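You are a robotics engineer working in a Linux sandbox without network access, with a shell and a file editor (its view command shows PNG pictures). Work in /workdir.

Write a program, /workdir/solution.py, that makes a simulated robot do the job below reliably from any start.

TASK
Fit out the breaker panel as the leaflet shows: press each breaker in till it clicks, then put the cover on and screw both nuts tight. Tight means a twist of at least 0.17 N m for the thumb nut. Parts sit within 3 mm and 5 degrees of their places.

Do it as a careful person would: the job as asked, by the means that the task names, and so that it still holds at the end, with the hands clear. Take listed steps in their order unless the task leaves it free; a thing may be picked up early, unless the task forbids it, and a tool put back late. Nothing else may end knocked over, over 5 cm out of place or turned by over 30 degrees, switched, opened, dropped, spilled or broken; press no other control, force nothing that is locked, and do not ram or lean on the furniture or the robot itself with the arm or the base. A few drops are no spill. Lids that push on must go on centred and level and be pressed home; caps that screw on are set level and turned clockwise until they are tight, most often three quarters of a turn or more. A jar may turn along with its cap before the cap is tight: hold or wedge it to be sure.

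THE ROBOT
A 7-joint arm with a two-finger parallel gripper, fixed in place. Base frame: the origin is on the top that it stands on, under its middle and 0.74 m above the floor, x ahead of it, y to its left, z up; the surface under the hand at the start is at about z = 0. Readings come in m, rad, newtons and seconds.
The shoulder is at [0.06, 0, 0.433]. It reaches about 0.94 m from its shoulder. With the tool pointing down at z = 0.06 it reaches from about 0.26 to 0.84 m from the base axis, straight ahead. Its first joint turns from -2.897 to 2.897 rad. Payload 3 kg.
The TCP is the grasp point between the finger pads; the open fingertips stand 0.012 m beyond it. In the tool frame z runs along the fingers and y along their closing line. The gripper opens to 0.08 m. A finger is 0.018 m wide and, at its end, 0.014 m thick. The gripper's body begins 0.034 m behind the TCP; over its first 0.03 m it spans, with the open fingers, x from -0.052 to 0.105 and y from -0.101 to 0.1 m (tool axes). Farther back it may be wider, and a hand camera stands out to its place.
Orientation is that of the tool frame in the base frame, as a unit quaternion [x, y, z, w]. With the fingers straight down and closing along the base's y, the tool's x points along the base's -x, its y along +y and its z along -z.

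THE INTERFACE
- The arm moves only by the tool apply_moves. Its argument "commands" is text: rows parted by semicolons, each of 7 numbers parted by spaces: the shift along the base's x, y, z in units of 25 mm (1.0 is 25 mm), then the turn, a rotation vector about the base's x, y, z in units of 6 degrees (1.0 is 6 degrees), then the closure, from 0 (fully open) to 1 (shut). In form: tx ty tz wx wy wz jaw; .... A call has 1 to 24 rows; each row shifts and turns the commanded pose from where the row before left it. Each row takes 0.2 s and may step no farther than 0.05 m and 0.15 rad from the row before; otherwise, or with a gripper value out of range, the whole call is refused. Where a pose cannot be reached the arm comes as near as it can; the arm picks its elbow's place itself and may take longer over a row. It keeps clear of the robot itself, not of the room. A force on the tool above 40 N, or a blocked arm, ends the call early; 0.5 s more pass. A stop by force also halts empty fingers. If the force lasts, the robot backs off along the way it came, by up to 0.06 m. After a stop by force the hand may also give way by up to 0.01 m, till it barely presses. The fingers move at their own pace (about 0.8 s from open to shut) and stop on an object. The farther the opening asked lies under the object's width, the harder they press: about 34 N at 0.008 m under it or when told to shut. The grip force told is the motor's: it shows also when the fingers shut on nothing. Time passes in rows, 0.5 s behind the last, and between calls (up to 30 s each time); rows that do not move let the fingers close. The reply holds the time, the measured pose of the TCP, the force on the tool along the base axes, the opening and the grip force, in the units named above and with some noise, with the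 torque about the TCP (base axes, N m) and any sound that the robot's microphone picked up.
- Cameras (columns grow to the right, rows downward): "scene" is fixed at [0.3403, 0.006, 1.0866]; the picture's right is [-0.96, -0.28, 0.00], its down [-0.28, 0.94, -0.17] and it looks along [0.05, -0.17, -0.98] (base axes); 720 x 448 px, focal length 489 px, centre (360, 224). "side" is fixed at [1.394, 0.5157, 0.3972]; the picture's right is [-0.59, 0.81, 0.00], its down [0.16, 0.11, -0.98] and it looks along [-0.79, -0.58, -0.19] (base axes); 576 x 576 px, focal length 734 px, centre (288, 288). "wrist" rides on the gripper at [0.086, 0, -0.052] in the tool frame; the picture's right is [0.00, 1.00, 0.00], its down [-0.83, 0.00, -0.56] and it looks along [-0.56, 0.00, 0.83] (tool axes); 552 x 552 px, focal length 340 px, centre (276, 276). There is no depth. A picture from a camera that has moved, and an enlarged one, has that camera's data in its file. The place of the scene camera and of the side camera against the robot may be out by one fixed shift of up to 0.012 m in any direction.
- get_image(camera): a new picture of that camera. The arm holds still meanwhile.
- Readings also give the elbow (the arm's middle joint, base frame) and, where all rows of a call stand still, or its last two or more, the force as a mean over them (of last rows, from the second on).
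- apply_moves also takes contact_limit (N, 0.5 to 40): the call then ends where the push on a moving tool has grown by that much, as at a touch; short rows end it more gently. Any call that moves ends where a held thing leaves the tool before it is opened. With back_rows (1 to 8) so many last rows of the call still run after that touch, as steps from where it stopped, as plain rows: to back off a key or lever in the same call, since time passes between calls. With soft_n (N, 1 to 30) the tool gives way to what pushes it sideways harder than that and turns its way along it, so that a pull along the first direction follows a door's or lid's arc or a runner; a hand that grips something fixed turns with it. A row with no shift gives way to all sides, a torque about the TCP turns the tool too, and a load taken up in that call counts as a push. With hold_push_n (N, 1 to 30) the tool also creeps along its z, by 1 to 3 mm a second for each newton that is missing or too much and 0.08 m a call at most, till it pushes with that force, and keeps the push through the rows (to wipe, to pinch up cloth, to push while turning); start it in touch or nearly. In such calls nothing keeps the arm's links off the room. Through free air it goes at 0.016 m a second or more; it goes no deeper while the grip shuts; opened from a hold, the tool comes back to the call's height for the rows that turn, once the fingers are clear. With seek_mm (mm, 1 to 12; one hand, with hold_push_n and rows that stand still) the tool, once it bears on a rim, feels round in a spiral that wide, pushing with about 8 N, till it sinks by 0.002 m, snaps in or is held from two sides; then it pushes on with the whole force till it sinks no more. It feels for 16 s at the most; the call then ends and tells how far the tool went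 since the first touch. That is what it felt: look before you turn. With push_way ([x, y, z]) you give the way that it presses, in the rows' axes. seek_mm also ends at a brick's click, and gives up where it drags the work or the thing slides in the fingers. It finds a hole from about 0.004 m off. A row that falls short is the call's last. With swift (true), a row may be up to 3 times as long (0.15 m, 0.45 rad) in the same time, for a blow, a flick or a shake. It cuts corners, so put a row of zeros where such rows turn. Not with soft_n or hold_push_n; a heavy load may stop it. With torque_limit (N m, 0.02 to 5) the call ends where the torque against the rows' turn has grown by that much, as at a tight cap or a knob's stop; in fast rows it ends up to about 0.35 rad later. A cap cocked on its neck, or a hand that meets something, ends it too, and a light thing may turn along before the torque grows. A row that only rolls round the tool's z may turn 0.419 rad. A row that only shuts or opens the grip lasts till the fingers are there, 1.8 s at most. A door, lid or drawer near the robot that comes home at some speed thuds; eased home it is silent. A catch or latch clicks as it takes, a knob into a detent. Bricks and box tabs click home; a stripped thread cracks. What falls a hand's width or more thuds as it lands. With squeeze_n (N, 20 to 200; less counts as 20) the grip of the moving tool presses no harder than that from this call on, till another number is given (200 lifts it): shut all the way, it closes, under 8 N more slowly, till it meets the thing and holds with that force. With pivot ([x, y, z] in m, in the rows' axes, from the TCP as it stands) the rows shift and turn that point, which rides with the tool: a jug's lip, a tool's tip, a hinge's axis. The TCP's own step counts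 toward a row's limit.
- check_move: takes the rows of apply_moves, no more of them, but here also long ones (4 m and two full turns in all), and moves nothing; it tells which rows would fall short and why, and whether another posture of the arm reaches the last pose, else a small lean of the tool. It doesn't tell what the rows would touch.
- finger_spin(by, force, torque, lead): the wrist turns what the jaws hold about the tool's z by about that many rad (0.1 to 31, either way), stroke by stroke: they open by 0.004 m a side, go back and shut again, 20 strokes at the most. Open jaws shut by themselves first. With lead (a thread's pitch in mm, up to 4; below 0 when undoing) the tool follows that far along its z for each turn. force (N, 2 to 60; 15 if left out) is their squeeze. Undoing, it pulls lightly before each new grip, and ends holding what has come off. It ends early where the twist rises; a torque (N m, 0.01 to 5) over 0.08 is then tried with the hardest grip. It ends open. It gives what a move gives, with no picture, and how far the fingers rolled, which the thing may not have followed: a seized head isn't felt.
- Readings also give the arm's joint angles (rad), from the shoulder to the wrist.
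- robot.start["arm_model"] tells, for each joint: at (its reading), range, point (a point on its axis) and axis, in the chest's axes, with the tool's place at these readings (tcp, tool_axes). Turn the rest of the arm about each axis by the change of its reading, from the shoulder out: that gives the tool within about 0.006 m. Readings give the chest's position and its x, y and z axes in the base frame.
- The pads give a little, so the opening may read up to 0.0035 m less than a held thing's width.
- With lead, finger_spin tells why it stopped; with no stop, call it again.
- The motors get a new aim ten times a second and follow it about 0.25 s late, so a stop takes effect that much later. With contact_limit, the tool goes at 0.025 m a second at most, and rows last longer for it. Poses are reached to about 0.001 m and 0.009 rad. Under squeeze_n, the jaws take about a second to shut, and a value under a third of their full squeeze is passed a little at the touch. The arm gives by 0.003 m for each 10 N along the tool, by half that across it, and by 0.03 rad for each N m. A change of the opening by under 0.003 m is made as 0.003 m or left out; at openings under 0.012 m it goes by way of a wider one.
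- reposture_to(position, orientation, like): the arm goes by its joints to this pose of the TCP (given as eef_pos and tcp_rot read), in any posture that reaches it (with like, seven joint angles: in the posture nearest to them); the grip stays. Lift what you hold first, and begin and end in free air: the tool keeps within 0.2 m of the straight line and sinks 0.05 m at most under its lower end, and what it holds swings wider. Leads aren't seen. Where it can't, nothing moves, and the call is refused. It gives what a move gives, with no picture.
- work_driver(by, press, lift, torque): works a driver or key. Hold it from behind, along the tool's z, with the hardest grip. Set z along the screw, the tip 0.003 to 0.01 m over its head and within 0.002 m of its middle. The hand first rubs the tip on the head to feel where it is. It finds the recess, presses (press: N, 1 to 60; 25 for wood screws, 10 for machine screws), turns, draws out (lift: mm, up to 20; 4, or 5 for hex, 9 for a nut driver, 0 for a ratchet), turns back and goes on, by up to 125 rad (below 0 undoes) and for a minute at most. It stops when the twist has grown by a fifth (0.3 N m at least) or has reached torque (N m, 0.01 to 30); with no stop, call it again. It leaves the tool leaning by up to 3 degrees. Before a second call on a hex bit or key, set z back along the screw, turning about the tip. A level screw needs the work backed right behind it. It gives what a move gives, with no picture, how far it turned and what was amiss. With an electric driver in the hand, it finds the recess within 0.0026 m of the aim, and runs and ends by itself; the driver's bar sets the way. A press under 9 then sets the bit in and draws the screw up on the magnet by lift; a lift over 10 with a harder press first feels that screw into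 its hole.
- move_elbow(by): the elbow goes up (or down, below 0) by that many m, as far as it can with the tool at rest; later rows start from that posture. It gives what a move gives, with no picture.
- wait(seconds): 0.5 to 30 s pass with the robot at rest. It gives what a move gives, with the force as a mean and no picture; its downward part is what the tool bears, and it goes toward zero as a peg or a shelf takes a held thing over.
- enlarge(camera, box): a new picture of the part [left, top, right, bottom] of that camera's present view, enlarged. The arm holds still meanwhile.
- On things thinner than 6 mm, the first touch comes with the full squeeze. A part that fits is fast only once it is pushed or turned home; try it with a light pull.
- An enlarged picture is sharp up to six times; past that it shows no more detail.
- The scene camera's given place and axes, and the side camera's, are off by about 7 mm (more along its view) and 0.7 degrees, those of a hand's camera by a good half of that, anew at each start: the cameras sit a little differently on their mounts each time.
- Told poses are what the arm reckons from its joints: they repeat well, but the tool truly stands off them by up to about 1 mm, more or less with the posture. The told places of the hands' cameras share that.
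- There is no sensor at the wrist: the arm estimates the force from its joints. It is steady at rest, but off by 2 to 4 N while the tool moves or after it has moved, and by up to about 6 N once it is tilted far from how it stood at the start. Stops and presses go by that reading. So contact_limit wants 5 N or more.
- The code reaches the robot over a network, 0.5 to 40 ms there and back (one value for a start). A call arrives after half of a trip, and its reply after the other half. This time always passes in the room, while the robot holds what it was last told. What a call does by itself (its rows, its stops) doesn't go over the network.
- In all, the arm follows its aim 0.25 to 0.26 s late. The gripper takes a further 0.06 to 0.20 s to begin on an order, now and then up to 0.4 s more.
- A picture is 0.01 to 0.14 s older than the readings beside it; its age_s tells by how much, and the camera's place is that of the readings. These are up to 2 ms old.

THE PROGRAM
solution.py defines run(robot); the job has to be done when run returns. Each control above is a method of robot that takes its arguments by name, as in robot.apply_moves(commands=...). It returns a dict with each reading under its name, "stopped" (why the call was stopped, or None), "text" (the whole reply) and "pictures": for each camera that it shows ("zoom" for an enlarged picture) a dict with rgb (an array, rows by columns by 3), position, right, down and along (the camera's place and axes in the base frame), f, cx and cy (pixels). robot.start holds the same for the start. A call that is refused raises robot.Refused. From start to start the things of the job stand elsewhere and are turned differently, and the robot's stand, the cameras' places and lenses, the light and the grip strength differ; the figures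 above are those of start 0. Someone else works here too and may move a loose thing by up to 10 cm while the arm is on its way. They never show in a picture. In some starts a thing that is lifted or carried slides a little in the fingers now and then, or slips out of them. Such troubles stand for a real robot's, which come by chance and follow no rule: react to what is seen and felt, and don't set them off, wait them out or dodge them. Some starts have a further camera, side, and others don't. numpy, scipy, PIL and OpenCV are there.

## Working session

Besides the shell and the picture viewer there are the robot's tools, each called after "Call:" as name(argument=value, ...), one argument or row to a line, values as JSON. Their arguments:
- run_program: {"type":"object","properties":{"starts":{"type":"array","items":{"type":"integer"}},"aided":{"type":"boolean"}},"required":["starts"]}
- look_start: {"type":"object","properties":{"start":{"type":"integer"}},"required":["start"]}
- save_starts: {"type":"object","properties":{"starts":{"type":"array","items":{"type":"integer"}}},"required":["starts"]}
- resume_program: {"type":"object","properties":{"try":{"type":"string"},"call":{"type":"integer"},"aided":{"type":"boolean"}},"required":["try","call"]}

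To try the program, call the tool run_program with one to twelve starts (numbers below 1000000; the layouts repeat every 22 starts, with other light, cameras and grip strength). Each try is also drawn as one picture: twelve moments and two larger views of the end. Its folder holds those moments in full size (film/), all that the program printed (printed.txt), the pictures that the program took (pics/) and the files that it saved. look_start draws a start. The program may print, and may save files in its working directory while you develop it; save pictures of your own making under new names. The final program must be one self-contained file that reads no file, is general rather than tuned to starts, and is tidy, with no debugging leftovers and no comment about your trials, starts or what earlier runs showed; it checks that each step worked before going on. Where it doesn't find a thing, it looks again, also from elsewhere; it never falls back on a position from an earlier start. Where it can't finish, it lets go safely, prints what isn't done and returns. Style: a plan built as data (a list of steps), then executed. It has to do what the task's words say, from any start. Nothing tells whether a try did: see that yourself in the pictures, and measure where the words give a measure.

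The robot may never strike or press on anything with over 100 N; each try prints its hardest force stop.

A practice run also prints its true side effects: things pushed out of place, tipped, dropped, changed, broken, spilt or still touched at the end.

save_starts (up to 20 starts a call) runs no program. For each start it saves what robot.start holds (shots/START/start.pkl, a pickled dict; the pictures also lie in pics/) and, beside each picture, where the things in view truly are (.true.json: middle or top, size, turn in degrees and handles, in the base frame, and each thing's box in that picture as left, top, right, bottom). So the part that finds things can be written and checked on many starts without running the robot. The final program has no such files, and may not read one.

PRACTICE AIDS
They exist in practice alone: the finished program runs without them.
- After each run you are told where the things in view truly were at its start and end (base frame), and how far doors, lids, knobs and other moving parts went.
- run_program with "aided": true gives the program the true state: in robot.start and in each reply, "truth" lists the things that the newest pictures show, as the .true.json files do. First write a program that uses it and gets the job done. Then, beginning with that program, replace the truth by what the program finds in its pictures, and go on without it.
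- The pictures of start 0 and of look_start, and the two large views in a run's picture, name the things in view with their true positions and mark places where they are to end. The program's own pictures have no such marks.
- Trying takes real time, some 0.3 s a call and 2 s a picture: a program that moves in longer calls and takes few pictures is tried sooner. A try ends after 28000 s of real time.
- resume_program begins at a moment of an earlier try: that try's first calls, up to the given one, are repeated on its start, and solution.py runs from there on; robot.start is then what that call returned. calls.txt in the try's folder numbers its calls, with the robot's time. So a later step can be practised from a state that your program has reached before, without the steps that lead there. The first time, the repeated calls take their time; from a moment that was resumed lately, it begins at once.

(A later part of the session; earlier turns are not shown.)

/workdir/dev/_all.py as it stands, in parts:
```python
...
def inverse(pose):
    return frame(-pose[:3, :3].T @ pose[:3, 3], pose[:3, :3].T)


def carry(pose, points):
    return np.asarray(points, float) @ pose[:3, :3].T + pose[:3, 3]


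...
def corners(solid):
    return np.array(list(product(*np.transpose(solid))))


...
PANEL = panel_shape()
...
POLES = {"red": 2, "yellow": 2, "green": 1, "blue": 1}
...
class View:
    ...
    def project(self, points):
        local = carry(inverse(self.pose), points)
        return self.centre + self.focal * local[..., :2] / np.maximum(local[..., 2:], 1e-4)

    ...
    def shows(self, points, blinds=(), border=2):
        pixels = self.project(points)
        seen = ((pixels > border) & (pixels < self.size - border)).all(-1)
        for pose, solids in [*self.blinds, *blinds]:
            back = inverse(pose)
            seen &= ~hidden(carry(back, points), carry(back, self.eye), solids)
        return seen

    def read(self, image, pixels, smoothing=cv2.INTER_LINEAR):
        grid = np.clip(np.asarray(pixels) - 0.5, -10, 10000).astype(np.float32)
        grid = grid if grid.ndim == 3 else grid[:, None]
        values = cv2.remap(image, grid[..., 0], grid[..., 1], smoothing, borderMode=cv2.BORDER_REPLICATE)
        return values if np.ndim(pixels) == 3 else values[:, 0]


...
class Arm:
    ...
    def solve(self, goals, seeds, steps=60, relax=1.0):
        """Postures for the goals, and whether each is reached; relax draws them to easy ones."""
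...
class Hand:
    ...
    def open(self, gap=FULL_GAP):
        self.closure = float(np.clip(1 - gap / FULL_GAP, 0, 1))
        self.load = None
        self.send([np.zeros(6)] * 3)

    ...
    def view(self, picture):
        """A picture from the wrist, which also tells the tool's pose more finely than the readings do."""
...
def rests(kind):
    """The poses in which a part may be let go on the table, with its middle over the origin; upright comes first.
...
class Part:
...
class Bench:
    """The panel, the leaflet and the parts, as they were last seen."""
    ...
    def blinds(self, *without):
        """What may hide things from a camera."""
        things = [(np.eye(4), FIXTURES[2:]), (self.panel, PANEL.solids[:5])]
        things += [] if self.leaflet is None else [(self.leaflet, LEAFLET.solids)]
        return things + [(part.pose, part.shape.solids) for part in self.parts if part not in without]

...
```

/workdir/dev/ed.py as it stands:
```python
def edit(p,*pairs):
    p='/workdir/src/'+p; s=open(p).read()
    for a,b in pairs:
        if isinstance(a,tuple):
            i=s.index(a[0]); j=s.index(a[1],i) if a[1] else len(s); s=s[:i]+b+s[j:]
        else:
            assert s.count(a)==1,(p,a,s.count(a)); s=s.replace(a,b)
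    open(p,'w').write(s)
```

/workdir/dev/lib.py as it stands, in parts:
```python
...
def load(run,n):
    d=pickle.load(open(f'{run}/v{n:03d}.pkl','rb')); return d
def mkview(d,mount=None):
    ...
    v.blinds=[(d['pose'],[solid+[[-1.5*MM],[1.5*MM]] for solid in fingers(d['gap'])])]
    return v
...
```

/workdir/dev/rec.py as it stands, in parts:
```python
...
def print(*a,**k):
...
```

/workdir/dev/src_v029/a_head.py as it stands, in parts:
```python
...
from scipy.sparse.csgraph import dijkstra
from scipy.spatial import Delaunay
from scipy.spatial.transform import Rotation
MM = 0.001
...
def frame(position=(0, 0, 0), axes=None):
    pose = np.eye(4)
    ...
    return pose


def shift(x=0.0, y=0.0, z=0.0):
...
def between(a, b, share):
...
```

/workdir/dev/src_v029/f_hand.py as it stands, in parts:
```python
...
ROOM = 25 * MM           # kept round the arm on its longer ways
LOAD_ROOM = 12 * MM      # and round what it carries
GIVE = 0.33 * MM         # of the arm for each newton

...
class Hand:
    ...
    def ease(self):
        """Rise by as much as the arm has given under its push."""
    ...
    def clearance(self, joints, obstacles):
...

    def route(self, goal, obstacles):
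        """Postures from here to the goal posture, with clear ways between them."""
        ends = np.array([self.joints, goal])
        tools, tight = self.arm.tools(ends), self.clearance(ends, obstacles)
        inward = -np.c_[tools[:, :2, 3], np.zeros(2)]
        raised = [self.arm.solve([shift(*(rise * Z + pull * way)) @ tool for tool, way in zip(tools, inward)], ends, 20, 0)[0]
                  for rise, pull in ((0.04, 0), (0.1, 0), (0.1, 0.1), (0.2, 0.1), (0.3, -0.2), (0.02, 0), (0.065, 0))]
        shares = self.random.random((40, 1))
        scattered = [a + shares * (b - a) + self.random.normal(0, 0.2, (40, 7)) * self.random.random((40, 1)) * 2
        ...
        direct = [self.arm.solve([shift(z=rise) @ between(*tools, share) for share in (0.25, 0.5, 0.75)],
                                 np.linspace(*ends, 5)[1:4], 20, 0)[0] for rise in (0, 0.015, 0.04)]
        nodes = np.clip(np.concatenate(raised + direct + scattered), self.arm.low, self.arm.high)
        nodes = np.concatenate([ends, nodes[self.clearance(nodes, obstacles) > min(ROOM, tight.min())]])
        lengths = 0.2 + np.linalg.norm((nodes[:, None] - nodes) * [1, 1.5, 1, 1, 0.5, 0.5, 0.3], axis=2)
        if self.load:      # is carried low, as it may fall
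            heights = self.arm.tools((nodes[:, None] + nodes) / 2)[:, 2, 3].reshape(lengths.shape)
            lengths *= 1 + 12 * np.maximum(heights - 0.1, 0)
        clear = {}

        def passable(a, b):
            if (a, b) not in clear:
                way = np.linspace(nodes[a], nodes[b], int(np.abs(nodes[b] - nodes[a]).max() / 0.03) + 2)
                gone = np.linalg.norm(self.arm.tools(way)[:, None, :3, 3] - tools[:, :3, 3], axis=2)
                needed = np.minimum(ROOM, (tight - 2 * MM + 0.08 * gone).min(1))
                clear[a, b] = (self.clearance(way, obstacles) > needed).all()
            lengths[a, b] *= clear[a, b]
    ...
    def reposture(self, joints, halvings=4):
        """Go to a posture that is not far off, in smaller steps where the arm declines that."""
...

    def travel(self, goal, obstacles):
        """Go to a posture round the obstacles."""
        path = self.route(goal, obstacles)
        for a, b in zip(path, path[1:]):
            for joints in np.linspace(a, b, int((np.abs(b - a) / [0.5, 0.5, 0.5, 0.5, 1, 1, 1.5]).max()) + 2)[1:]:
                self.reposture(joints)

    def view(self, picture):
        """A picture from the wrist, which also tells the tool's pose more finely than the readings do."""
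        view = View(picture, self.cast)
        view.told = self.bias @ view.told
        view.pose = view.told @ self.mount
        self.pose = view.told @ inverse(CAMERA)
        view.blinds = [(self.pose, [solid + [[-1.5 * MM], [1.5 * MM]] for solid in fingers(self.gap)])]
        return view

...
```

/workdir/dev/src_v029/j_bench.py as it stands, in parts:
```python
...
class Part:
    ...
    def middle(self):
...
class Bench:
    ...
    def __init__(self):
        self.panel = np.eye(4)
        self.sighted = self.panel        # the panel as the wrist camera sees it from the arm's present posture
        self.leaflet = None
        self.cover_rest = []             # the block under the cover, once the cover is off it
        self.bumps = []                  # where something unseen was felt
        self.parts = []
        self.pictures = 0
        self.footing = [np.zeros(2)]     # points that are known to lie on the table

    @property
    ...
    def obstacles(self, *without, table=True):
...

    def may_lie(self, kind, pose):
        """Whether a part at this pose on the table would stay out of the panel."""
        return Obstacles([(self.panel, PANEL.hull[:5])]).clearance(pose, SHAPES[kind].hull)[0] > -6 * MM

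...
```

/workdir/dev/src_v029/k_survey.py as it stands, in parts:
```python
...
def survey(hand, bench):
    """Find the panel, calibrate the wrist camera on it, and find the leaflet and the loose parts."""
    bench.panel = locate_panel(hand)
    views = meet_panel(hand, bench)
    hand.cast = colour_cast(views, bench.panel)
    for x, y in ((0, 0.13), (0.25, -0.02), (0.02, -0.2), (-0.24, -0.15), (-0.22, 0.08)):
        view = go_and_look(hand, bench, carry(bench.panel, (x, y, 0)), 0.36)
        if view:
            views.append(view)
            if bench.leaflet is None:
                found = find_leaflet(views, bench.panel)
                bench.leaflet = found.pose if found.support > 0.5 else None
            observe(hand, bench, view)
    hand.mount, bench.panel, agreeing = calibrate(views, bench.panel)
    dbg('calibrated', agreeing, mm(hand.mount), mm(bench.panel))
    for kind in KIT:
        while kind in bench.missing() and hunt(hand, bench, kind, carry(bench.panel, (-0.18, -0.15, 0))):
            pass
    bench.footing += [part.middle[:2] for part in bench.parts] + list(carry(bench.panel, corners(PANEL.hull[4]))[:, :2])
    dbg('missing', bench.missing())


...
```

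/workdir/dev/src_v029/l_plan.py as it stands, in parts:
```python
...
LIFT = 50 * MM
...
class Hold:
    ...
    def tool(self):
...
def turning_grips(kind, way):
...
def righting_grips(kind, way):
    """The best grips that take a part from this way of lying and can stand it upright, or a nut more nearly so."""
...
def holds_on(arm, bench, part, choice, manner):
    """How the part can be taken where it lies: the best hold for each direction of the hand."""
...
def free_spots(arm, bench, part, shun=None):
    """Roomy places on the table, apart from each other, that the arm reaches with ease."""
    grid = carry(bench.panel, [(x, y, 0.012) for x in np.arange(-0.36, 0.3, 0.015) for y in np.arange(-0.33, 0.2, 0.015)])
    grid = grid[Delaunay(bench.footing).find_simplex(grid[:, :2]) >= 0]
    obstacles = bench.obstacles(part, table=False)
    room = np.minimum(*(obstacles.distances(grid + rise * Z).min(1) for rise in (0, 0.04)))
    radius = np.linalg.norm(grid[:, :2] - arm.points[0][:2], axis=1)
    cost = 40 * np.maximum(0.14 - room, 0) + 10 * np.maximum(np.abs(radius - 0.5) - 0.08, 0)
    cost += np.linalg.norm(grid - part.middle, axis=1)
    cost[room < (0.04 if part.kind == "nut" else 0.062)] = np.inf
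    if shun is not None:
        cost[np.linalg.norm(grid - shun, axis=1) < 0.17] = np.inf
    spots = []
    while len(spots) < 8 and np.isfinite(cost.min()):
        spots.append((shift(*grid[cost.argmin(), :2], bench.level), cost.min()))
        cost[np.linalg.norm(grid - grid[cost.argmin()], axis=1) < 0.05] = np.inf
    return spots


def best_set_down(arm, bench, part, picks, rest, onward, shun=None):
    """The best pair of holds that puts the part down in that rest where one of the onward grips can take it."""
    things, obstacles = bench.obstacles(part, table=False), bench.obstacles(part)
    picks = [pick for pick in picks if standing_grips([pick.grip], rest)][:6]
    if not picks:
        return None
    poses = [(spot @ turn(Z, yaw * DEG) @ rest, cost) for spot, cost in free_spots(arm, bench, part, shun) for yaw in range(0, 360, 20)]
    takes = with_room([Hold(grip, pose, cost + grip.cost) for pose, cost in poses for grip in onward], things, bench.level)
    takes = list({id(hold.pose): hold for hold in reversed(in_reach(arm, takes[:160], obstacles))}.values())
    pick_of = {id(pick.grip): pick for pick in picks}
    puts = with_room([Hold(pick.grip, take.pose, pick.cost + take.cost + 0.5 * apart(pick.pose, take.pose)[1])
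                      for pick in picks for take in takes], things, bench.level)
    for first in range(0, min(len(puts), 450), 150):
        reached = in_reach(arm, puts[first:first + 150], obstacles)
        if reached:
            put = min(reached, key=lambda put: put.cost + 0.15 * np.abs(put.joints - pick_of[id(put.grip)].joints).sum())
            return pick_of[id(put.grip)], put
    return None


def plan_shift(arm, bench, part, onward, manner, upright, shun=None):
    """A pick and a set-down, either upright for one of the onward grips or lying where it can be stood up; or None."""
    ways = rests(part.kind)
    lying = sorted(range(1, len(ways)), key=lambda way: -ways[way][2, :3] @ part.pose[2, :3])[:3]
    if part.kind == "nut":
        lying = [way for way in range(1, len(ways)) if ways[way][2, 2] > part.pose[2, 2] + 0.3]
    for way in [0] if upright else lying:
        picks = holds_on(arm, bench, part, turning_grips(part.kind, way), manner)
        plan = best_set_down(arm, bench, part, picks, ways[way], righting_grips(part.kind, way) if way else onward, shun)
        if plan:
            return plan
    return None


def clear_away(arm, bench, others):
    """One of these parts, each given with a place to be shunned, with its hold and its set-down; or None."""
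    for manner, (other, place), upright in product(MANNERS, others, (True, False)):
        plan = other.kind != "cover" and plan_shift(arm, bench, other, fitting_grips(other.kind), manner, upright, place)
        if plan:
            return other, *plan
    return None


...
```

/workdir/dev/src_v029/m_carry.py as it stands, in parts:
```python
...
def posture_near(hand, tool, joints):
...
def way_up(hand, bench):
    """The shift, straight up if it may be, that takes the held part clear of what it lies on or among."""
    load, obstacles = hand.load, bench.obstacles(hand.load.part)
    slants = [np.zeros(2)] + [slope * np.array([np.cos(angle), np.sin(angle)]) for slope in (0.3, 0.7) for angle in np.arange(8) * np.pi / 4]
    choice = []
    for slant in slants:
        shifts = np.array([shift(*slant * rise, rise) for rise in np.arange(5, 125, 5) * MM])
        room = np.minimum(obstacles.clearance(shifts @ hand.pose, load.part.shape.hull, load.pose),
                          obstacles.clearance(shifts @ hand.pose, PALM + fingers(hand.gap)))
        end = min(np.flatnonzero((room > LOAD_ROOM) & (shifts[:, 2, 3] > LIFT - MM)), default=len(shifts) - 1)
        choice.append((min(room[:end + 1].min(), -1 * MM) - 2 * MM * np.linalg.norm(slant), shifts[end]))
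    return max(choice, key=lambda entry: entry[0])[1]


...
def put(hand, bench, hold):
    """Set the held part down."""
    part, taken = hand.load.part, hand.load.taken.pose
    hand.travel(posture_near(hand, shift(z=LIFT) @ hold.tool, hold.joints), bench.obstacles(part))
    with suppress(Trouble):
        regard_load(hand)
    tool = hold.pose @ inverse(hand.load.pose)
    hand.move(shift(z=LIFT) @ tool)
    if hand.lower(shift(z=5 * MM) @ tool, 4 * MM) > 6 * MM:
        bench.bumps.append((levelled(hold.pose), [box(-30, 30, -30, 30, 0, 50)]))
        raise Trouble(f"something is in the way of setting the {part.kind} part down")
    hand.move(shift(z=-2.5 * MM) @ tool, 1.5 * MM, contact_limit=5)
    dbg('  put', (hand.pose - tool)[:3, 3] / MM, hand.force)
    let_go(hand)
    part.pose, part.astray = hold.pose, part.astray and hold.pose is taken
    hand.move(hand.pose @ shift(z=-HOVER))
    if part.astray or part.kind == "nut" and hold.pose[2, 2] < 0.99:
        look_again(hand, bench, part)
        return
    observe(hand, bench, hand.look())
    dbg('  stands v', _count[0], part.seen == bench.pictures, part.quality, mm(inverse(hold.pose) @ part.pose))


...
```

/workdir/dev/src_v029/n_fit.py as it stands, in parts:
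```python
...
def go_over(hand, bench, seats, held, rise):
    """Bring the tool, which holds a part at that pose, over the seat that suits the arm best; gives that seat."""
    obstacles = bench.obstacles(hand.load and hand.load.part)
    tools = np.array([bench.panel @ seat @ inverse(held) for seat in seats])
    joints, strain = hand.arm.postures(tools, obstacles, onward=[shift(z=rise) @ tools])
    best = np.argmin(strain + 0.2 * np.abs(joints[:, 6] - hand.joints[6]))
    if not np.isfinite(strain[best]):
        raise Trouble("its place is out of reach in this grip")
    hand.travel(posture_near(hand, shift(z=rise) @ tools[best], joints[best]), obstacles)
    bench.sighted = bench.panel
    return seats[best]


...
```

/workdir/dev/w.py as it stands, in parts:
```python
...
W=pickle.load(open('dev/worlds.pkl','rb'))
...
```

```bash
cd /workdir && cat > dev/t_table.py <<'EOF'
exec(open('/workdir/dev/w.py').read())
from scipy.spatial import ConvexHull
S=pickle.load(open('dev/surveys.pkl','rb'))
def table_top(views, bench):
    grid = carry(bench.panel, np.dstack([*np.meshgrid(*[np.arange(-0.6, 0.3, 0.01)] * 2), np.zeros((90, 90))]))
    points = grid.reshape(-1, 3)
    seen = np.array([view.shows(points, bench.blinds()) & ((points - view.eye) @ view.pose[:3, 2] > 0) for view in views])
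    tints = np.array([view.read(view.tint, view.project(points)) for view in views])
    among = min_dist = np.min([np.linalg.norm(points - part.middle, axis=1) for part in bench.parts],0) < 0.1
    usual = np.median(tints[seen & among], 0)
    alike = seen & (np.abs(tints - usual) < (0.5, 0.2, 0.15)).all(2)
    mask = (2 * alike.sum(0) > seen.sum(0)).reshape(90, 90).astype(np.uint8)
    labels = cv2.connectedComponents(cv2.morphologyEx(mask, cv2.MORPH_OPEN, np.ones((5, 5), np.uint8)))[1].ravel()
    best = labels == np.bincount(labels[among & (labels > 0)]).argmax()
    return points[best], mask, usual, (tints*seen[...,None]).sum(0)/np.maximum(seen.sum(0),1)[:,None]
tiles=[]
for s,(run,ids,last) in S.items():
    pan,leaf,parts=W[s]; b=Bench(); b.panel=pan; b.leaflet=leaf; b.parts=[Part(k,p) for k,p in parts]
    m=load(run,last)['mount']; V=[mkview(load(run,n),m) for n in ids[:10]]
    pts,mask,usual,mean=table_top(V,b); q=carry(inverse(pan),pts)
    print(s,usual,q[:,0].min().round(3),q[:,1].min().round(3),q[:,1].max().round(3),q[:,0].max().round(3))
    im=np.zeros((90,90,3),np.uint8); im[...]=np.clip(np.exp(mean[:,0])-12,0,255).reshape(90,90,1)*.7; im[mask>0,2]=255
    ij=np.round((q[:,:2]+.6)/.01).astype(int); im[ij[:,1],ij[:,0],1]=255
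    tiles.append(cv2.resize(im[::-1],(180,180),interpolation=0))
tiles+=[0*tiles[0]]*2
cv2.imwrite('v/table.png',np.vstack([np.hstack(tiles[k:k+6]) for k in range(0,24,6)]))
EOF
python3 dev/t_table.py
```

```text
0 [5.061 0.31  0.065] -0.39 -0.42 0.18 0.19
1 [5.202 0.271 0.072] -0.39 -0.43 -0.03 0.29
2 [4.656 0.418 0.015] -0.38 -0.42 0.11 0.18
3 [4.794 0.368 0.058] -0.38 -0.42 0.29 0.2
4 [4.693 0.502 0.043] -0.39 -0.43 0.29 0.26
5 [4.776 0.348 0.068] -0.38 -0.42 0.29 0.29
6 [5.033 0.265 0.045] -0.38 -0.42 0.29 0.25
7 [5.156 0.286 0.052] -0.38 -0.42 0.16 0.24
8 [4.618 0.356 0.031] -0.38 -0.43 0.24 0.27
9 [4.878 0.444 0.067] -0.38 -0.43 0.29 0.21
10 [4.836 0.345 0.053] -0.38 -0.42 0.06 0.29
11 [4.836 0.235 0.05 ] -0.38 -0.43 0.29 0.1
12 [4.793 0.397 0.023] -0.39 -0.43 0.1 0.21
13 [4.702 0.484 0.102] -0.38 -0.43 0.26 0.19
14 [4.72  0.426 0.062] -0.38 -0.43 0.28 0.29
15 [4.849 0.358 0.052] -0.38 -0.42 0.29 0.19
16 [4.902 0.316 0.071] -0.38 -0.42 0.29 0.29
17 [4.881 0.372 0.074] -0.39 -0.43 0.29 0.29
18 [4.723 0.329 0.054] -0.39 -0.42 -0.08 0.29
19 [4.706 0.429 0.052] -0.38 -0.42 0.29 0.29
20 [4.751 0.491 0.061] -0.39 -0.43 0.29 0.29
21 [4.978 0.425 0.107] -0.39 -0.43 0.29 0.29
```

View /workdir/v/table.png

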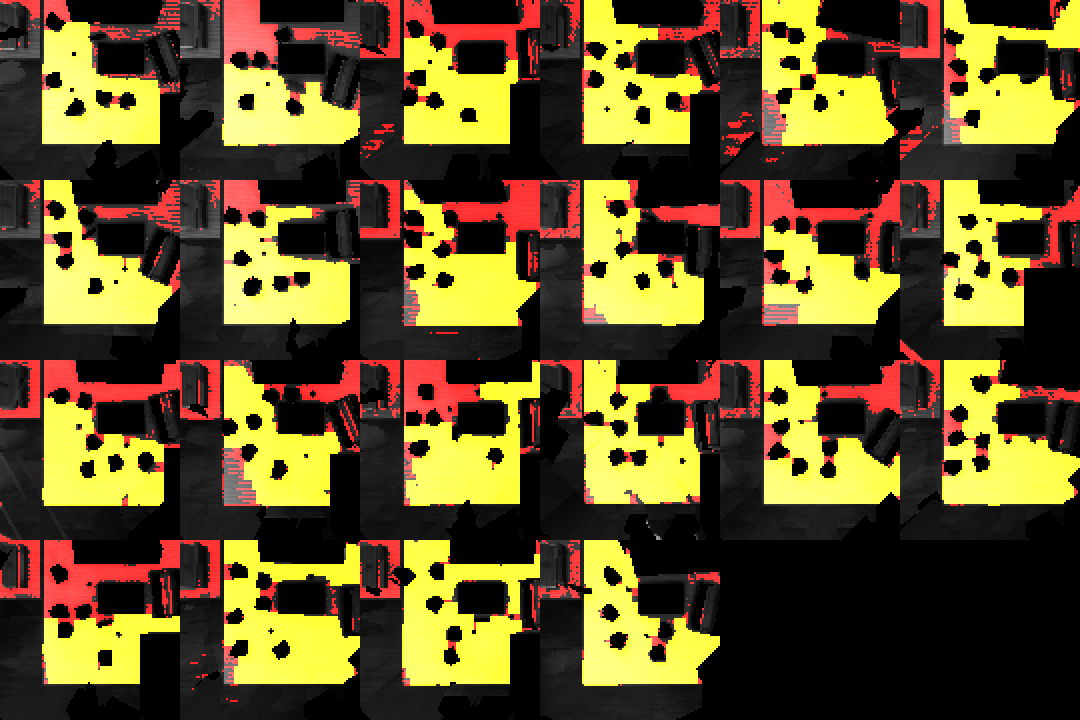

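```bash
cd /workdir && cat > /tmp/e3.py <<'EOF'
exec(open('/workdir/dev/ed.py').read())
edit('a_head.py',('from scipy.spatial import Delaunay','from scipy.spatial import ConvexHull'))
edit('j_bench.py',
('''        self.footing = [np.zeros(2)]     # points that are known to lie on the table
''','''        self.edges = None                # of the table, as the equations of lines
'''),
('''    def may_lie(''','''    def depth(self, points):
        """How far inside the table's edges points lie."""
        return -(points[..., :2] @ self.edges[:, :2].T + self.edges[:, 2]).max(-1)

    def trace_table(self, views):
        """Find the table's edges: its top reaches as far as it looks the way it does round the panel and the parts."""
        ticks = np.arange(-0.6, 0.4, 0.01)
        points = carry(self.panel, [(x, y, 0) for x in ticks for y in ticks])
        known = np.r_[[np.zeros(3)], carry(self.panel, corners(PANEL.hull[4])), np.reshape([part.middle for part in self.parts], (-1, 3))]
        self.edges = ConvexHull(known[:, :2]).equations
        among = (self.depth(points) > 0) & (np.linalg.norm(points, axis=1) > 0.3)
        seen = np.array([view.shows(points, self.blinds()) for view in views])
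        tints = np.array([view.read(view.tint, view.project(points)) for view in views])
        alike = seen & (np.abs(tints - np.median(tints[seen & among], 0)) < (0.5, 0.2, 0.15)).all(2)
        mask = (2 * alike.sum(0) > seen.sum(0)).reshape(len(ticks), -1).astype(np.uint8)
        labels = cv2.connectedComponents(cv2.morphologyEx(mask, cv2.MORPH_OPEN, np.ones((5, 5), np.uint8)))[1].ravel()
        self.edges = ConvexHull(np.r_[known, points[np.isin(labels, labels[among & (labels > 0)])]][:, :2]).equations

    def may_lie('''))
edit('k_survey.py',
('''    bench.footing += [part.middle[:2] for part in bench.parts] + list(carry(bench.panel, corners(PANEL.hull[4]))[:, :2])
''','''    bench.trace_table(views)
'''))
edit('l_plan.py',
('''    """Roomy places on the table, apart from each other, that the arm reaches with ease."""
''','''    """Roomy places well inside the table, apart from each other, that the arm reaches with ease."""
'''),
('''    grid = grid[Delaunay(bench.footing).find_simplex(grid[:, :2]) >= 0]
''','''    grid = grid[bench.depth(grid) > 0.07]
'''),
('''    cost += np.linalg.norm(grid - part.middle, axis=1)
''','''    cost += np.linalg.norm(grid - part.middle, axis=1) + 25 * np.maximum(BRINK - bench.depth(grid), 0)
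'''),
(('def plan_shift','def clear_away'),'''def plan_shift(arm, bench, part, onward, manner, upright, shun=None):
    """A pick and a set-down, either upright for one of the onward grips or lying where it can be stood up; or None."""
    ways = rests(part.kind)
    lying = sorted(range(1, len(ways)), key=lambda way: -ways[way][2, :3] @ part.pose[2, :3])[:3]
    if part.kind == "nut":
        lying = [way for way in range(1, len(ways)) if ways[way][2, 2] > part.pose[2, 2] + 0.3]
    for way in [0] if upright else lying:
        picks = holds_on(arm, bench, part, turning_grips(part.kind, way), manner)
        after = righting_grips(part.kind, way) if way else onward
        if picks and way and part.kind in POLES:
            after = [grip for grip in after
                     if best_set_down(arm, bench, part, [replace(picks[0], grip=grip)], ways[0], onward, shun)]
        plan = best_set_down(arm, bench, part, picks, ways[way], after, shun)
        if plan:
            return plan
    return None


'''),
('''    if not picks:
        return None
    poses''','''    if not picks or not onward:
        return None
    poses'''))
edit('f_hand.py',
('''GIVE = 0.33''','''BRINK = 0.18             # a part that falls farther inside the table's edge than this stays on the table
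GIVE = 0.33'''),
(('    def route(','        clear = {}'),'''    def waypoints(self, ends, obstacles):
        """Clear postures that may lie on a way between two, which come first."""
        tools, blend = self.arm.tools(ends), np.linspace(*ends, 7)[1:6]
        inward = -np.c_[tools[:, :2, 3], np.zeros(2)]
        raised = [self.arm.solve([shift(*(rise * Z + pull * way)) @ tool for tool, way in zip(tools, inward)], ends, 20, 0)[0]
                  for rise, pull in ((0.04, 0), (0.1, 0), (0.1, 0.1), (0.2, 0.1), (0.3, -0.2), (0.02, 0), (0.065, 0))]
        shares = self.random.random((40, 1))
        scattered = [a + shares * (b - a) + self.random.normal(0, 0.2, (40, 7)) * self.random.random((40, 1)) * 2
                     for a, b in raised[1:4:2]]
        straight = [between(*tools, share) for share in np.arange(1, 6) / 6]
        series = [shift(z=rise) @ straight for rise in (0, 0.015, 0.04)]
        for rise, places in product((0.01, 0.04), (straight, tools[[1] * 5])):
            series.append([frame(place[:3, 3] + rise * Z, tool[:3, :3]) for place, tool in zip(places, self.arm.tools(blend))])
        direct = [self.arm.solve(goals, blend, 20, 0)[0] for goals in series]
        nodes = np.clip(np.concatenate(raised + direct + scattered), self.arm.low, self.arm.high)
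        return np.concatenate([ends, nodes[self.clearance(nodes, obstacles) > min(ROOM, self.clearance(ends, obstacles).min())]])

    def route(self, goal, obstacles, depth):
        """Postures from here to the goal posture, with clear ways between them."""
        ends = np.array([self.joints, goal])
        tools, tight, nodes = self.arm.tools(ends), self.clearance(ends, obstacles), self.waypoints(ends, obstacles)
        lengths = 0.2 + np.linalg.norm((nodes[:, None] - nodes) * [1, 1.5, 1, 1, 0.5, 0.5, 0.3], axis=2)
        if self.load:      # is carried low and well inside the table, as it may fall
            track = np.array([self.arm.tools(way)[:, :3, 3].reshape(*lengths.shape, 3)
                              for way in np.linspace(nodes[:, None], nodes[None], 5)])
            lengths += 8 * np.linalg.norm(np.diff(track, axis=0), axis=3).sum(0)
            lengths *= 1 + (12 * np.maximum(track[..., 2] - 0.1, 0) + 30 * np.maximum(BRINK - depth(track), 0)).mean(0)
'''),
(('    def travel(','    def view('),'''    def travel(self, goal, obstacles, depth=None):
        """Go to a posture round the obstacles; with a load slowly, and minding its depth inside the table's edges."""
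        path = self.route(goal, obstacles, depth)
        for a, b in zip(path, path[1:]):
            count = (np.abs(b - a) / [0.5, 0.5, 0.5, 0.5, 1, 1, 1.5]).max()
            if self.load:
                track = self.arm.tools(np.linspace(a, b, 9))[:, :3, 3]
                count = max(count, np.linalg.norm(np.diff(track, axis=0), axis=1).sum() / (35 * MM))
            for joints in np.linspace(a, b, int(count) + 2)[1:]:
                self.reposture(joints)

'''))
edit('m_carry.py',
('hand.travel(posture_near(hand, shift(z=LIFT) @ hold.tool, hold.joints), bench.obstacles(part))','hand.travel(posture_near(hand, shift(z=LIFT) @ hold.tool, hold.joints), bench.obstacles(part), bench.depth)'),
('''        choice.append((min(room[:end + 1].min(), -1 * MM) - 2 * MM * np.linalg.norm(slant), shifts[end]))
''','''        least, depth = room[:end + 1].min(), bench.depth(carry(shifts[end], load.part.middle))
        merit = min(least, -1 * MM) - 2 * MM * np.linalg.norm(slant) + 0.06 * min(depth, 0.1) * (least > 2 * MM)
        choice.append((merit, shifts[end]))
'''),
('''takes the held part clear of what it lies on or among."""''','''takes the held part clear of its neighbours and the table's edge."""'''))
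edit('n_fit.py',('hand.travel(posture_near(hand, shift(z=rise) @ tools[best], joints[best]), obstacles)','hand.travel(posture_near(hand, shift(z=rise) @ tools[best], joints[best]), obstacles, bench.depth)'))
EOF
python3 /tmp/e3.py && cat > dev/t_table.py <<'EOF'
exec(open('/workdir/dev/lib.py').read())
W=pickle.load(open('dev/worlds.pkl','rb')); S=pickle.load(open('dev/surveys.pkl','rb')); E={}
for s,(run,ids,last) in S.items():
    pan,leaf,parts=W[s]; b=Bench(); b.panel=pan; b.leaflet=leaf; b.parts=[Part(k,p) for k,p in parts]
    m=load(run,last)['mount']; V=[mkview(load(run,n),m) for n in ids[:10]]
    b.trace_table(V); E[s]=b.edges
    print(s,b.depth(carry(pan,[(-.3,-.3,0),(-.3,0,0),(-.3,.15,0),(-.1,-.3,0),(0,.1,0),(.25,0,0),(.15,-.3,0)])))
pickle.dump(E,open('dev/edges.pkl','wb'))
EOF
python3 dev/t_table.py
```

```text
0 [ 0.09   0.085  0.028  0.12   0.014 -0.012  0.119]
1 [0.089 0.085 0.083 0.129 0.176 0.184 0.122]
2 [0.08  0.08  0.08  0.12  0.096 0.016 0.074]
3 [0.08  0.08  0.08  0.12  0.05  0.001 0.088]
4 [-0.026  0.09   0.09   0.12   0.235  0.189  0.12 ]
5 [0.054 0.076 0.08  0.12  0.28  0.174 0.114]
6 [ 0.08   0.08   0.08   0.12   0.069 -0.046  0.118]
7 [ 0.08   0.08  -0.029  0.12   0.06  -0.023  0.12 ]
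8 [0.069 0.08  0.08  0.13  0.223 0.173 0.13 ]
9 [0.052 0.08  0.08  0.126 0.234 0.167 0.123]
10 [ 0.08   0.068 -0.081  0.12  -0.001 -0.008  0.118]
11 [ 0.08   0.08   0.08   0.13   0.079 -0.006  0.046]
12 [0.089 0.085 0.083 0.13  0.137 0.031 0.13 ]
13 [0.018 0.08  0.08  0.13  0.221 0.14  0.094]
14 [0.08  0.08  0.08  0.126 0.259 0.131 0.119]
15 [ 0.079  0.08   0.08   0.12   0.06  -0.023  0.089]
16 [0.08  0.08  0.08  0.12  0.228 0.197 0.12 ]
17 [ 0.09   0.086  0.083  0.13   0.102 -0.001  0.122]
18 [0.068 0.08  0.08  0.12  0.28  0.14  0.057]
19 [0.061 0.08  0.08  0.12  0.211 0.188 0.12 ]
20 [0.09  0.087 0.084 0.128 0.248 0.118 0.089]
21 [ 0.09   0.085  0.083  0.128  0.053 -0.041  0.121]
```

```bash
cd /workdir && cat > /tmp/e4.py <<'EOF'
exec(open('/workdir/dev/ed.py').read())
edit('j_bench.py',
(('    def trace_table(','    def may_lie('),'''    def trace_table(self, views):
        """Find the table's edges: its top reaches as far as it looks the way it does round the panel and the parts."""
        ticks = np.arange(-0.6, 0.5, 0.01)
        points = carry(self.panel, [(x, y, 0) for x in ticks for y in ticks])
        known = np.array([np.zeros(3), *carry(self.panel, corners(PANEL.hull[4])), *(part.middle for part in self.parts)])
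        self.edges = ConvexHull(known[:, :2]).equations
        among = self.depth(points) > 0
        seen = np.array([view.shows(points, self.blinds()) for view in views])
        tints = np.array([view.read(view.tint, view.project(points)) for view in views])
        alike = seen & (np.abs(tints - np.median(tints[seen & among], 0)) < (0.55, 0.3, 0.15)).all(2)
        mask = (among | (2 * alike.sum(0) > seen.sum(0))).reshape(len(ticks), -1).astype(np.uint8)
        labels = cv2.connectedComponents(cv2.morphologyEx(mask, cv2.MORPH_OPEN, np.ones((4, 4), np.uint8)))[1].ravel()
        top = points[np.isin(labels, labels[among & (labels > 0)])]
        self.edges = ConvexHull(np.r_[known, top][:, :2]).equations

'''))
EOF
python3 /tmp/e4.py; sed -i 's/np.ones((4, 4), np.uint8)/np.ones((5, 5), np.uint8)/' src/j_bench.py; python3 dev/t_table.py
```

```text
0 [0.09  0.088 0.032 0.12  0.147 0.238 0.119]
1 [0.09  0.09  0.09  0.129 0.23  0.265 0.122]
2 [0.08  0.08  0.08  0.12  0.122 0.023 0.074]
3 [0.09  0.087 0.084 0.12  0.24  0.233 0.088]
4 [-0.001  0.09   0.09   0.13   0.237  0.244  0.122]
5 [0.086 0.086 0.084 0.12  0.28  0.24  0.114]
6 [0.08  0.08  0.08  0.12  0.245 0.221 0.118]
7 [ 0.08   0.08  -0.026  0.126  0.065 -0.021  0.121]
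8 [0.08  0.08  0.08  0.13  0.227 0.239 0.13 ]
9 [0.09  0.087 0.084 0.127 0.243 0.24  0.123]
10 [ 0.09   0.082 -0.049  0.12   0.12   0.222  0.118]
11 [0.08  0.08  0.08  0.13  0.272 0.154 0.046]
12 [0.09  0.086 0.084 0.13  0.275 0.24  0.13 ]
13 [0.036 0.08  0.08  0.13  0.271 0.238 0.094]
14 [0.08  0.08  0.08  0.13  0.276 0.193 0.119]
15 [0.08  0.08  0.08  0.12  0.277 0.24  0.092]
16 [0.08  0.08  0.08  0.12  0.251 0.24  0.12 ]
17 [0.09  0.086 0.083 0.13  0.118 0.018 0.122]
18 [0.09  0.086 0.084 0.12  0.28  0.22  0.057]
19 [0.071 0.08  0.08  0.126 0.216 0.245 0.121]
20 [0.09  0.088 0.085 0.128 0.28  0.173 0.089]
21 [0.09  0.086 0.084 0.129 0.117 0.082 0.121]
```

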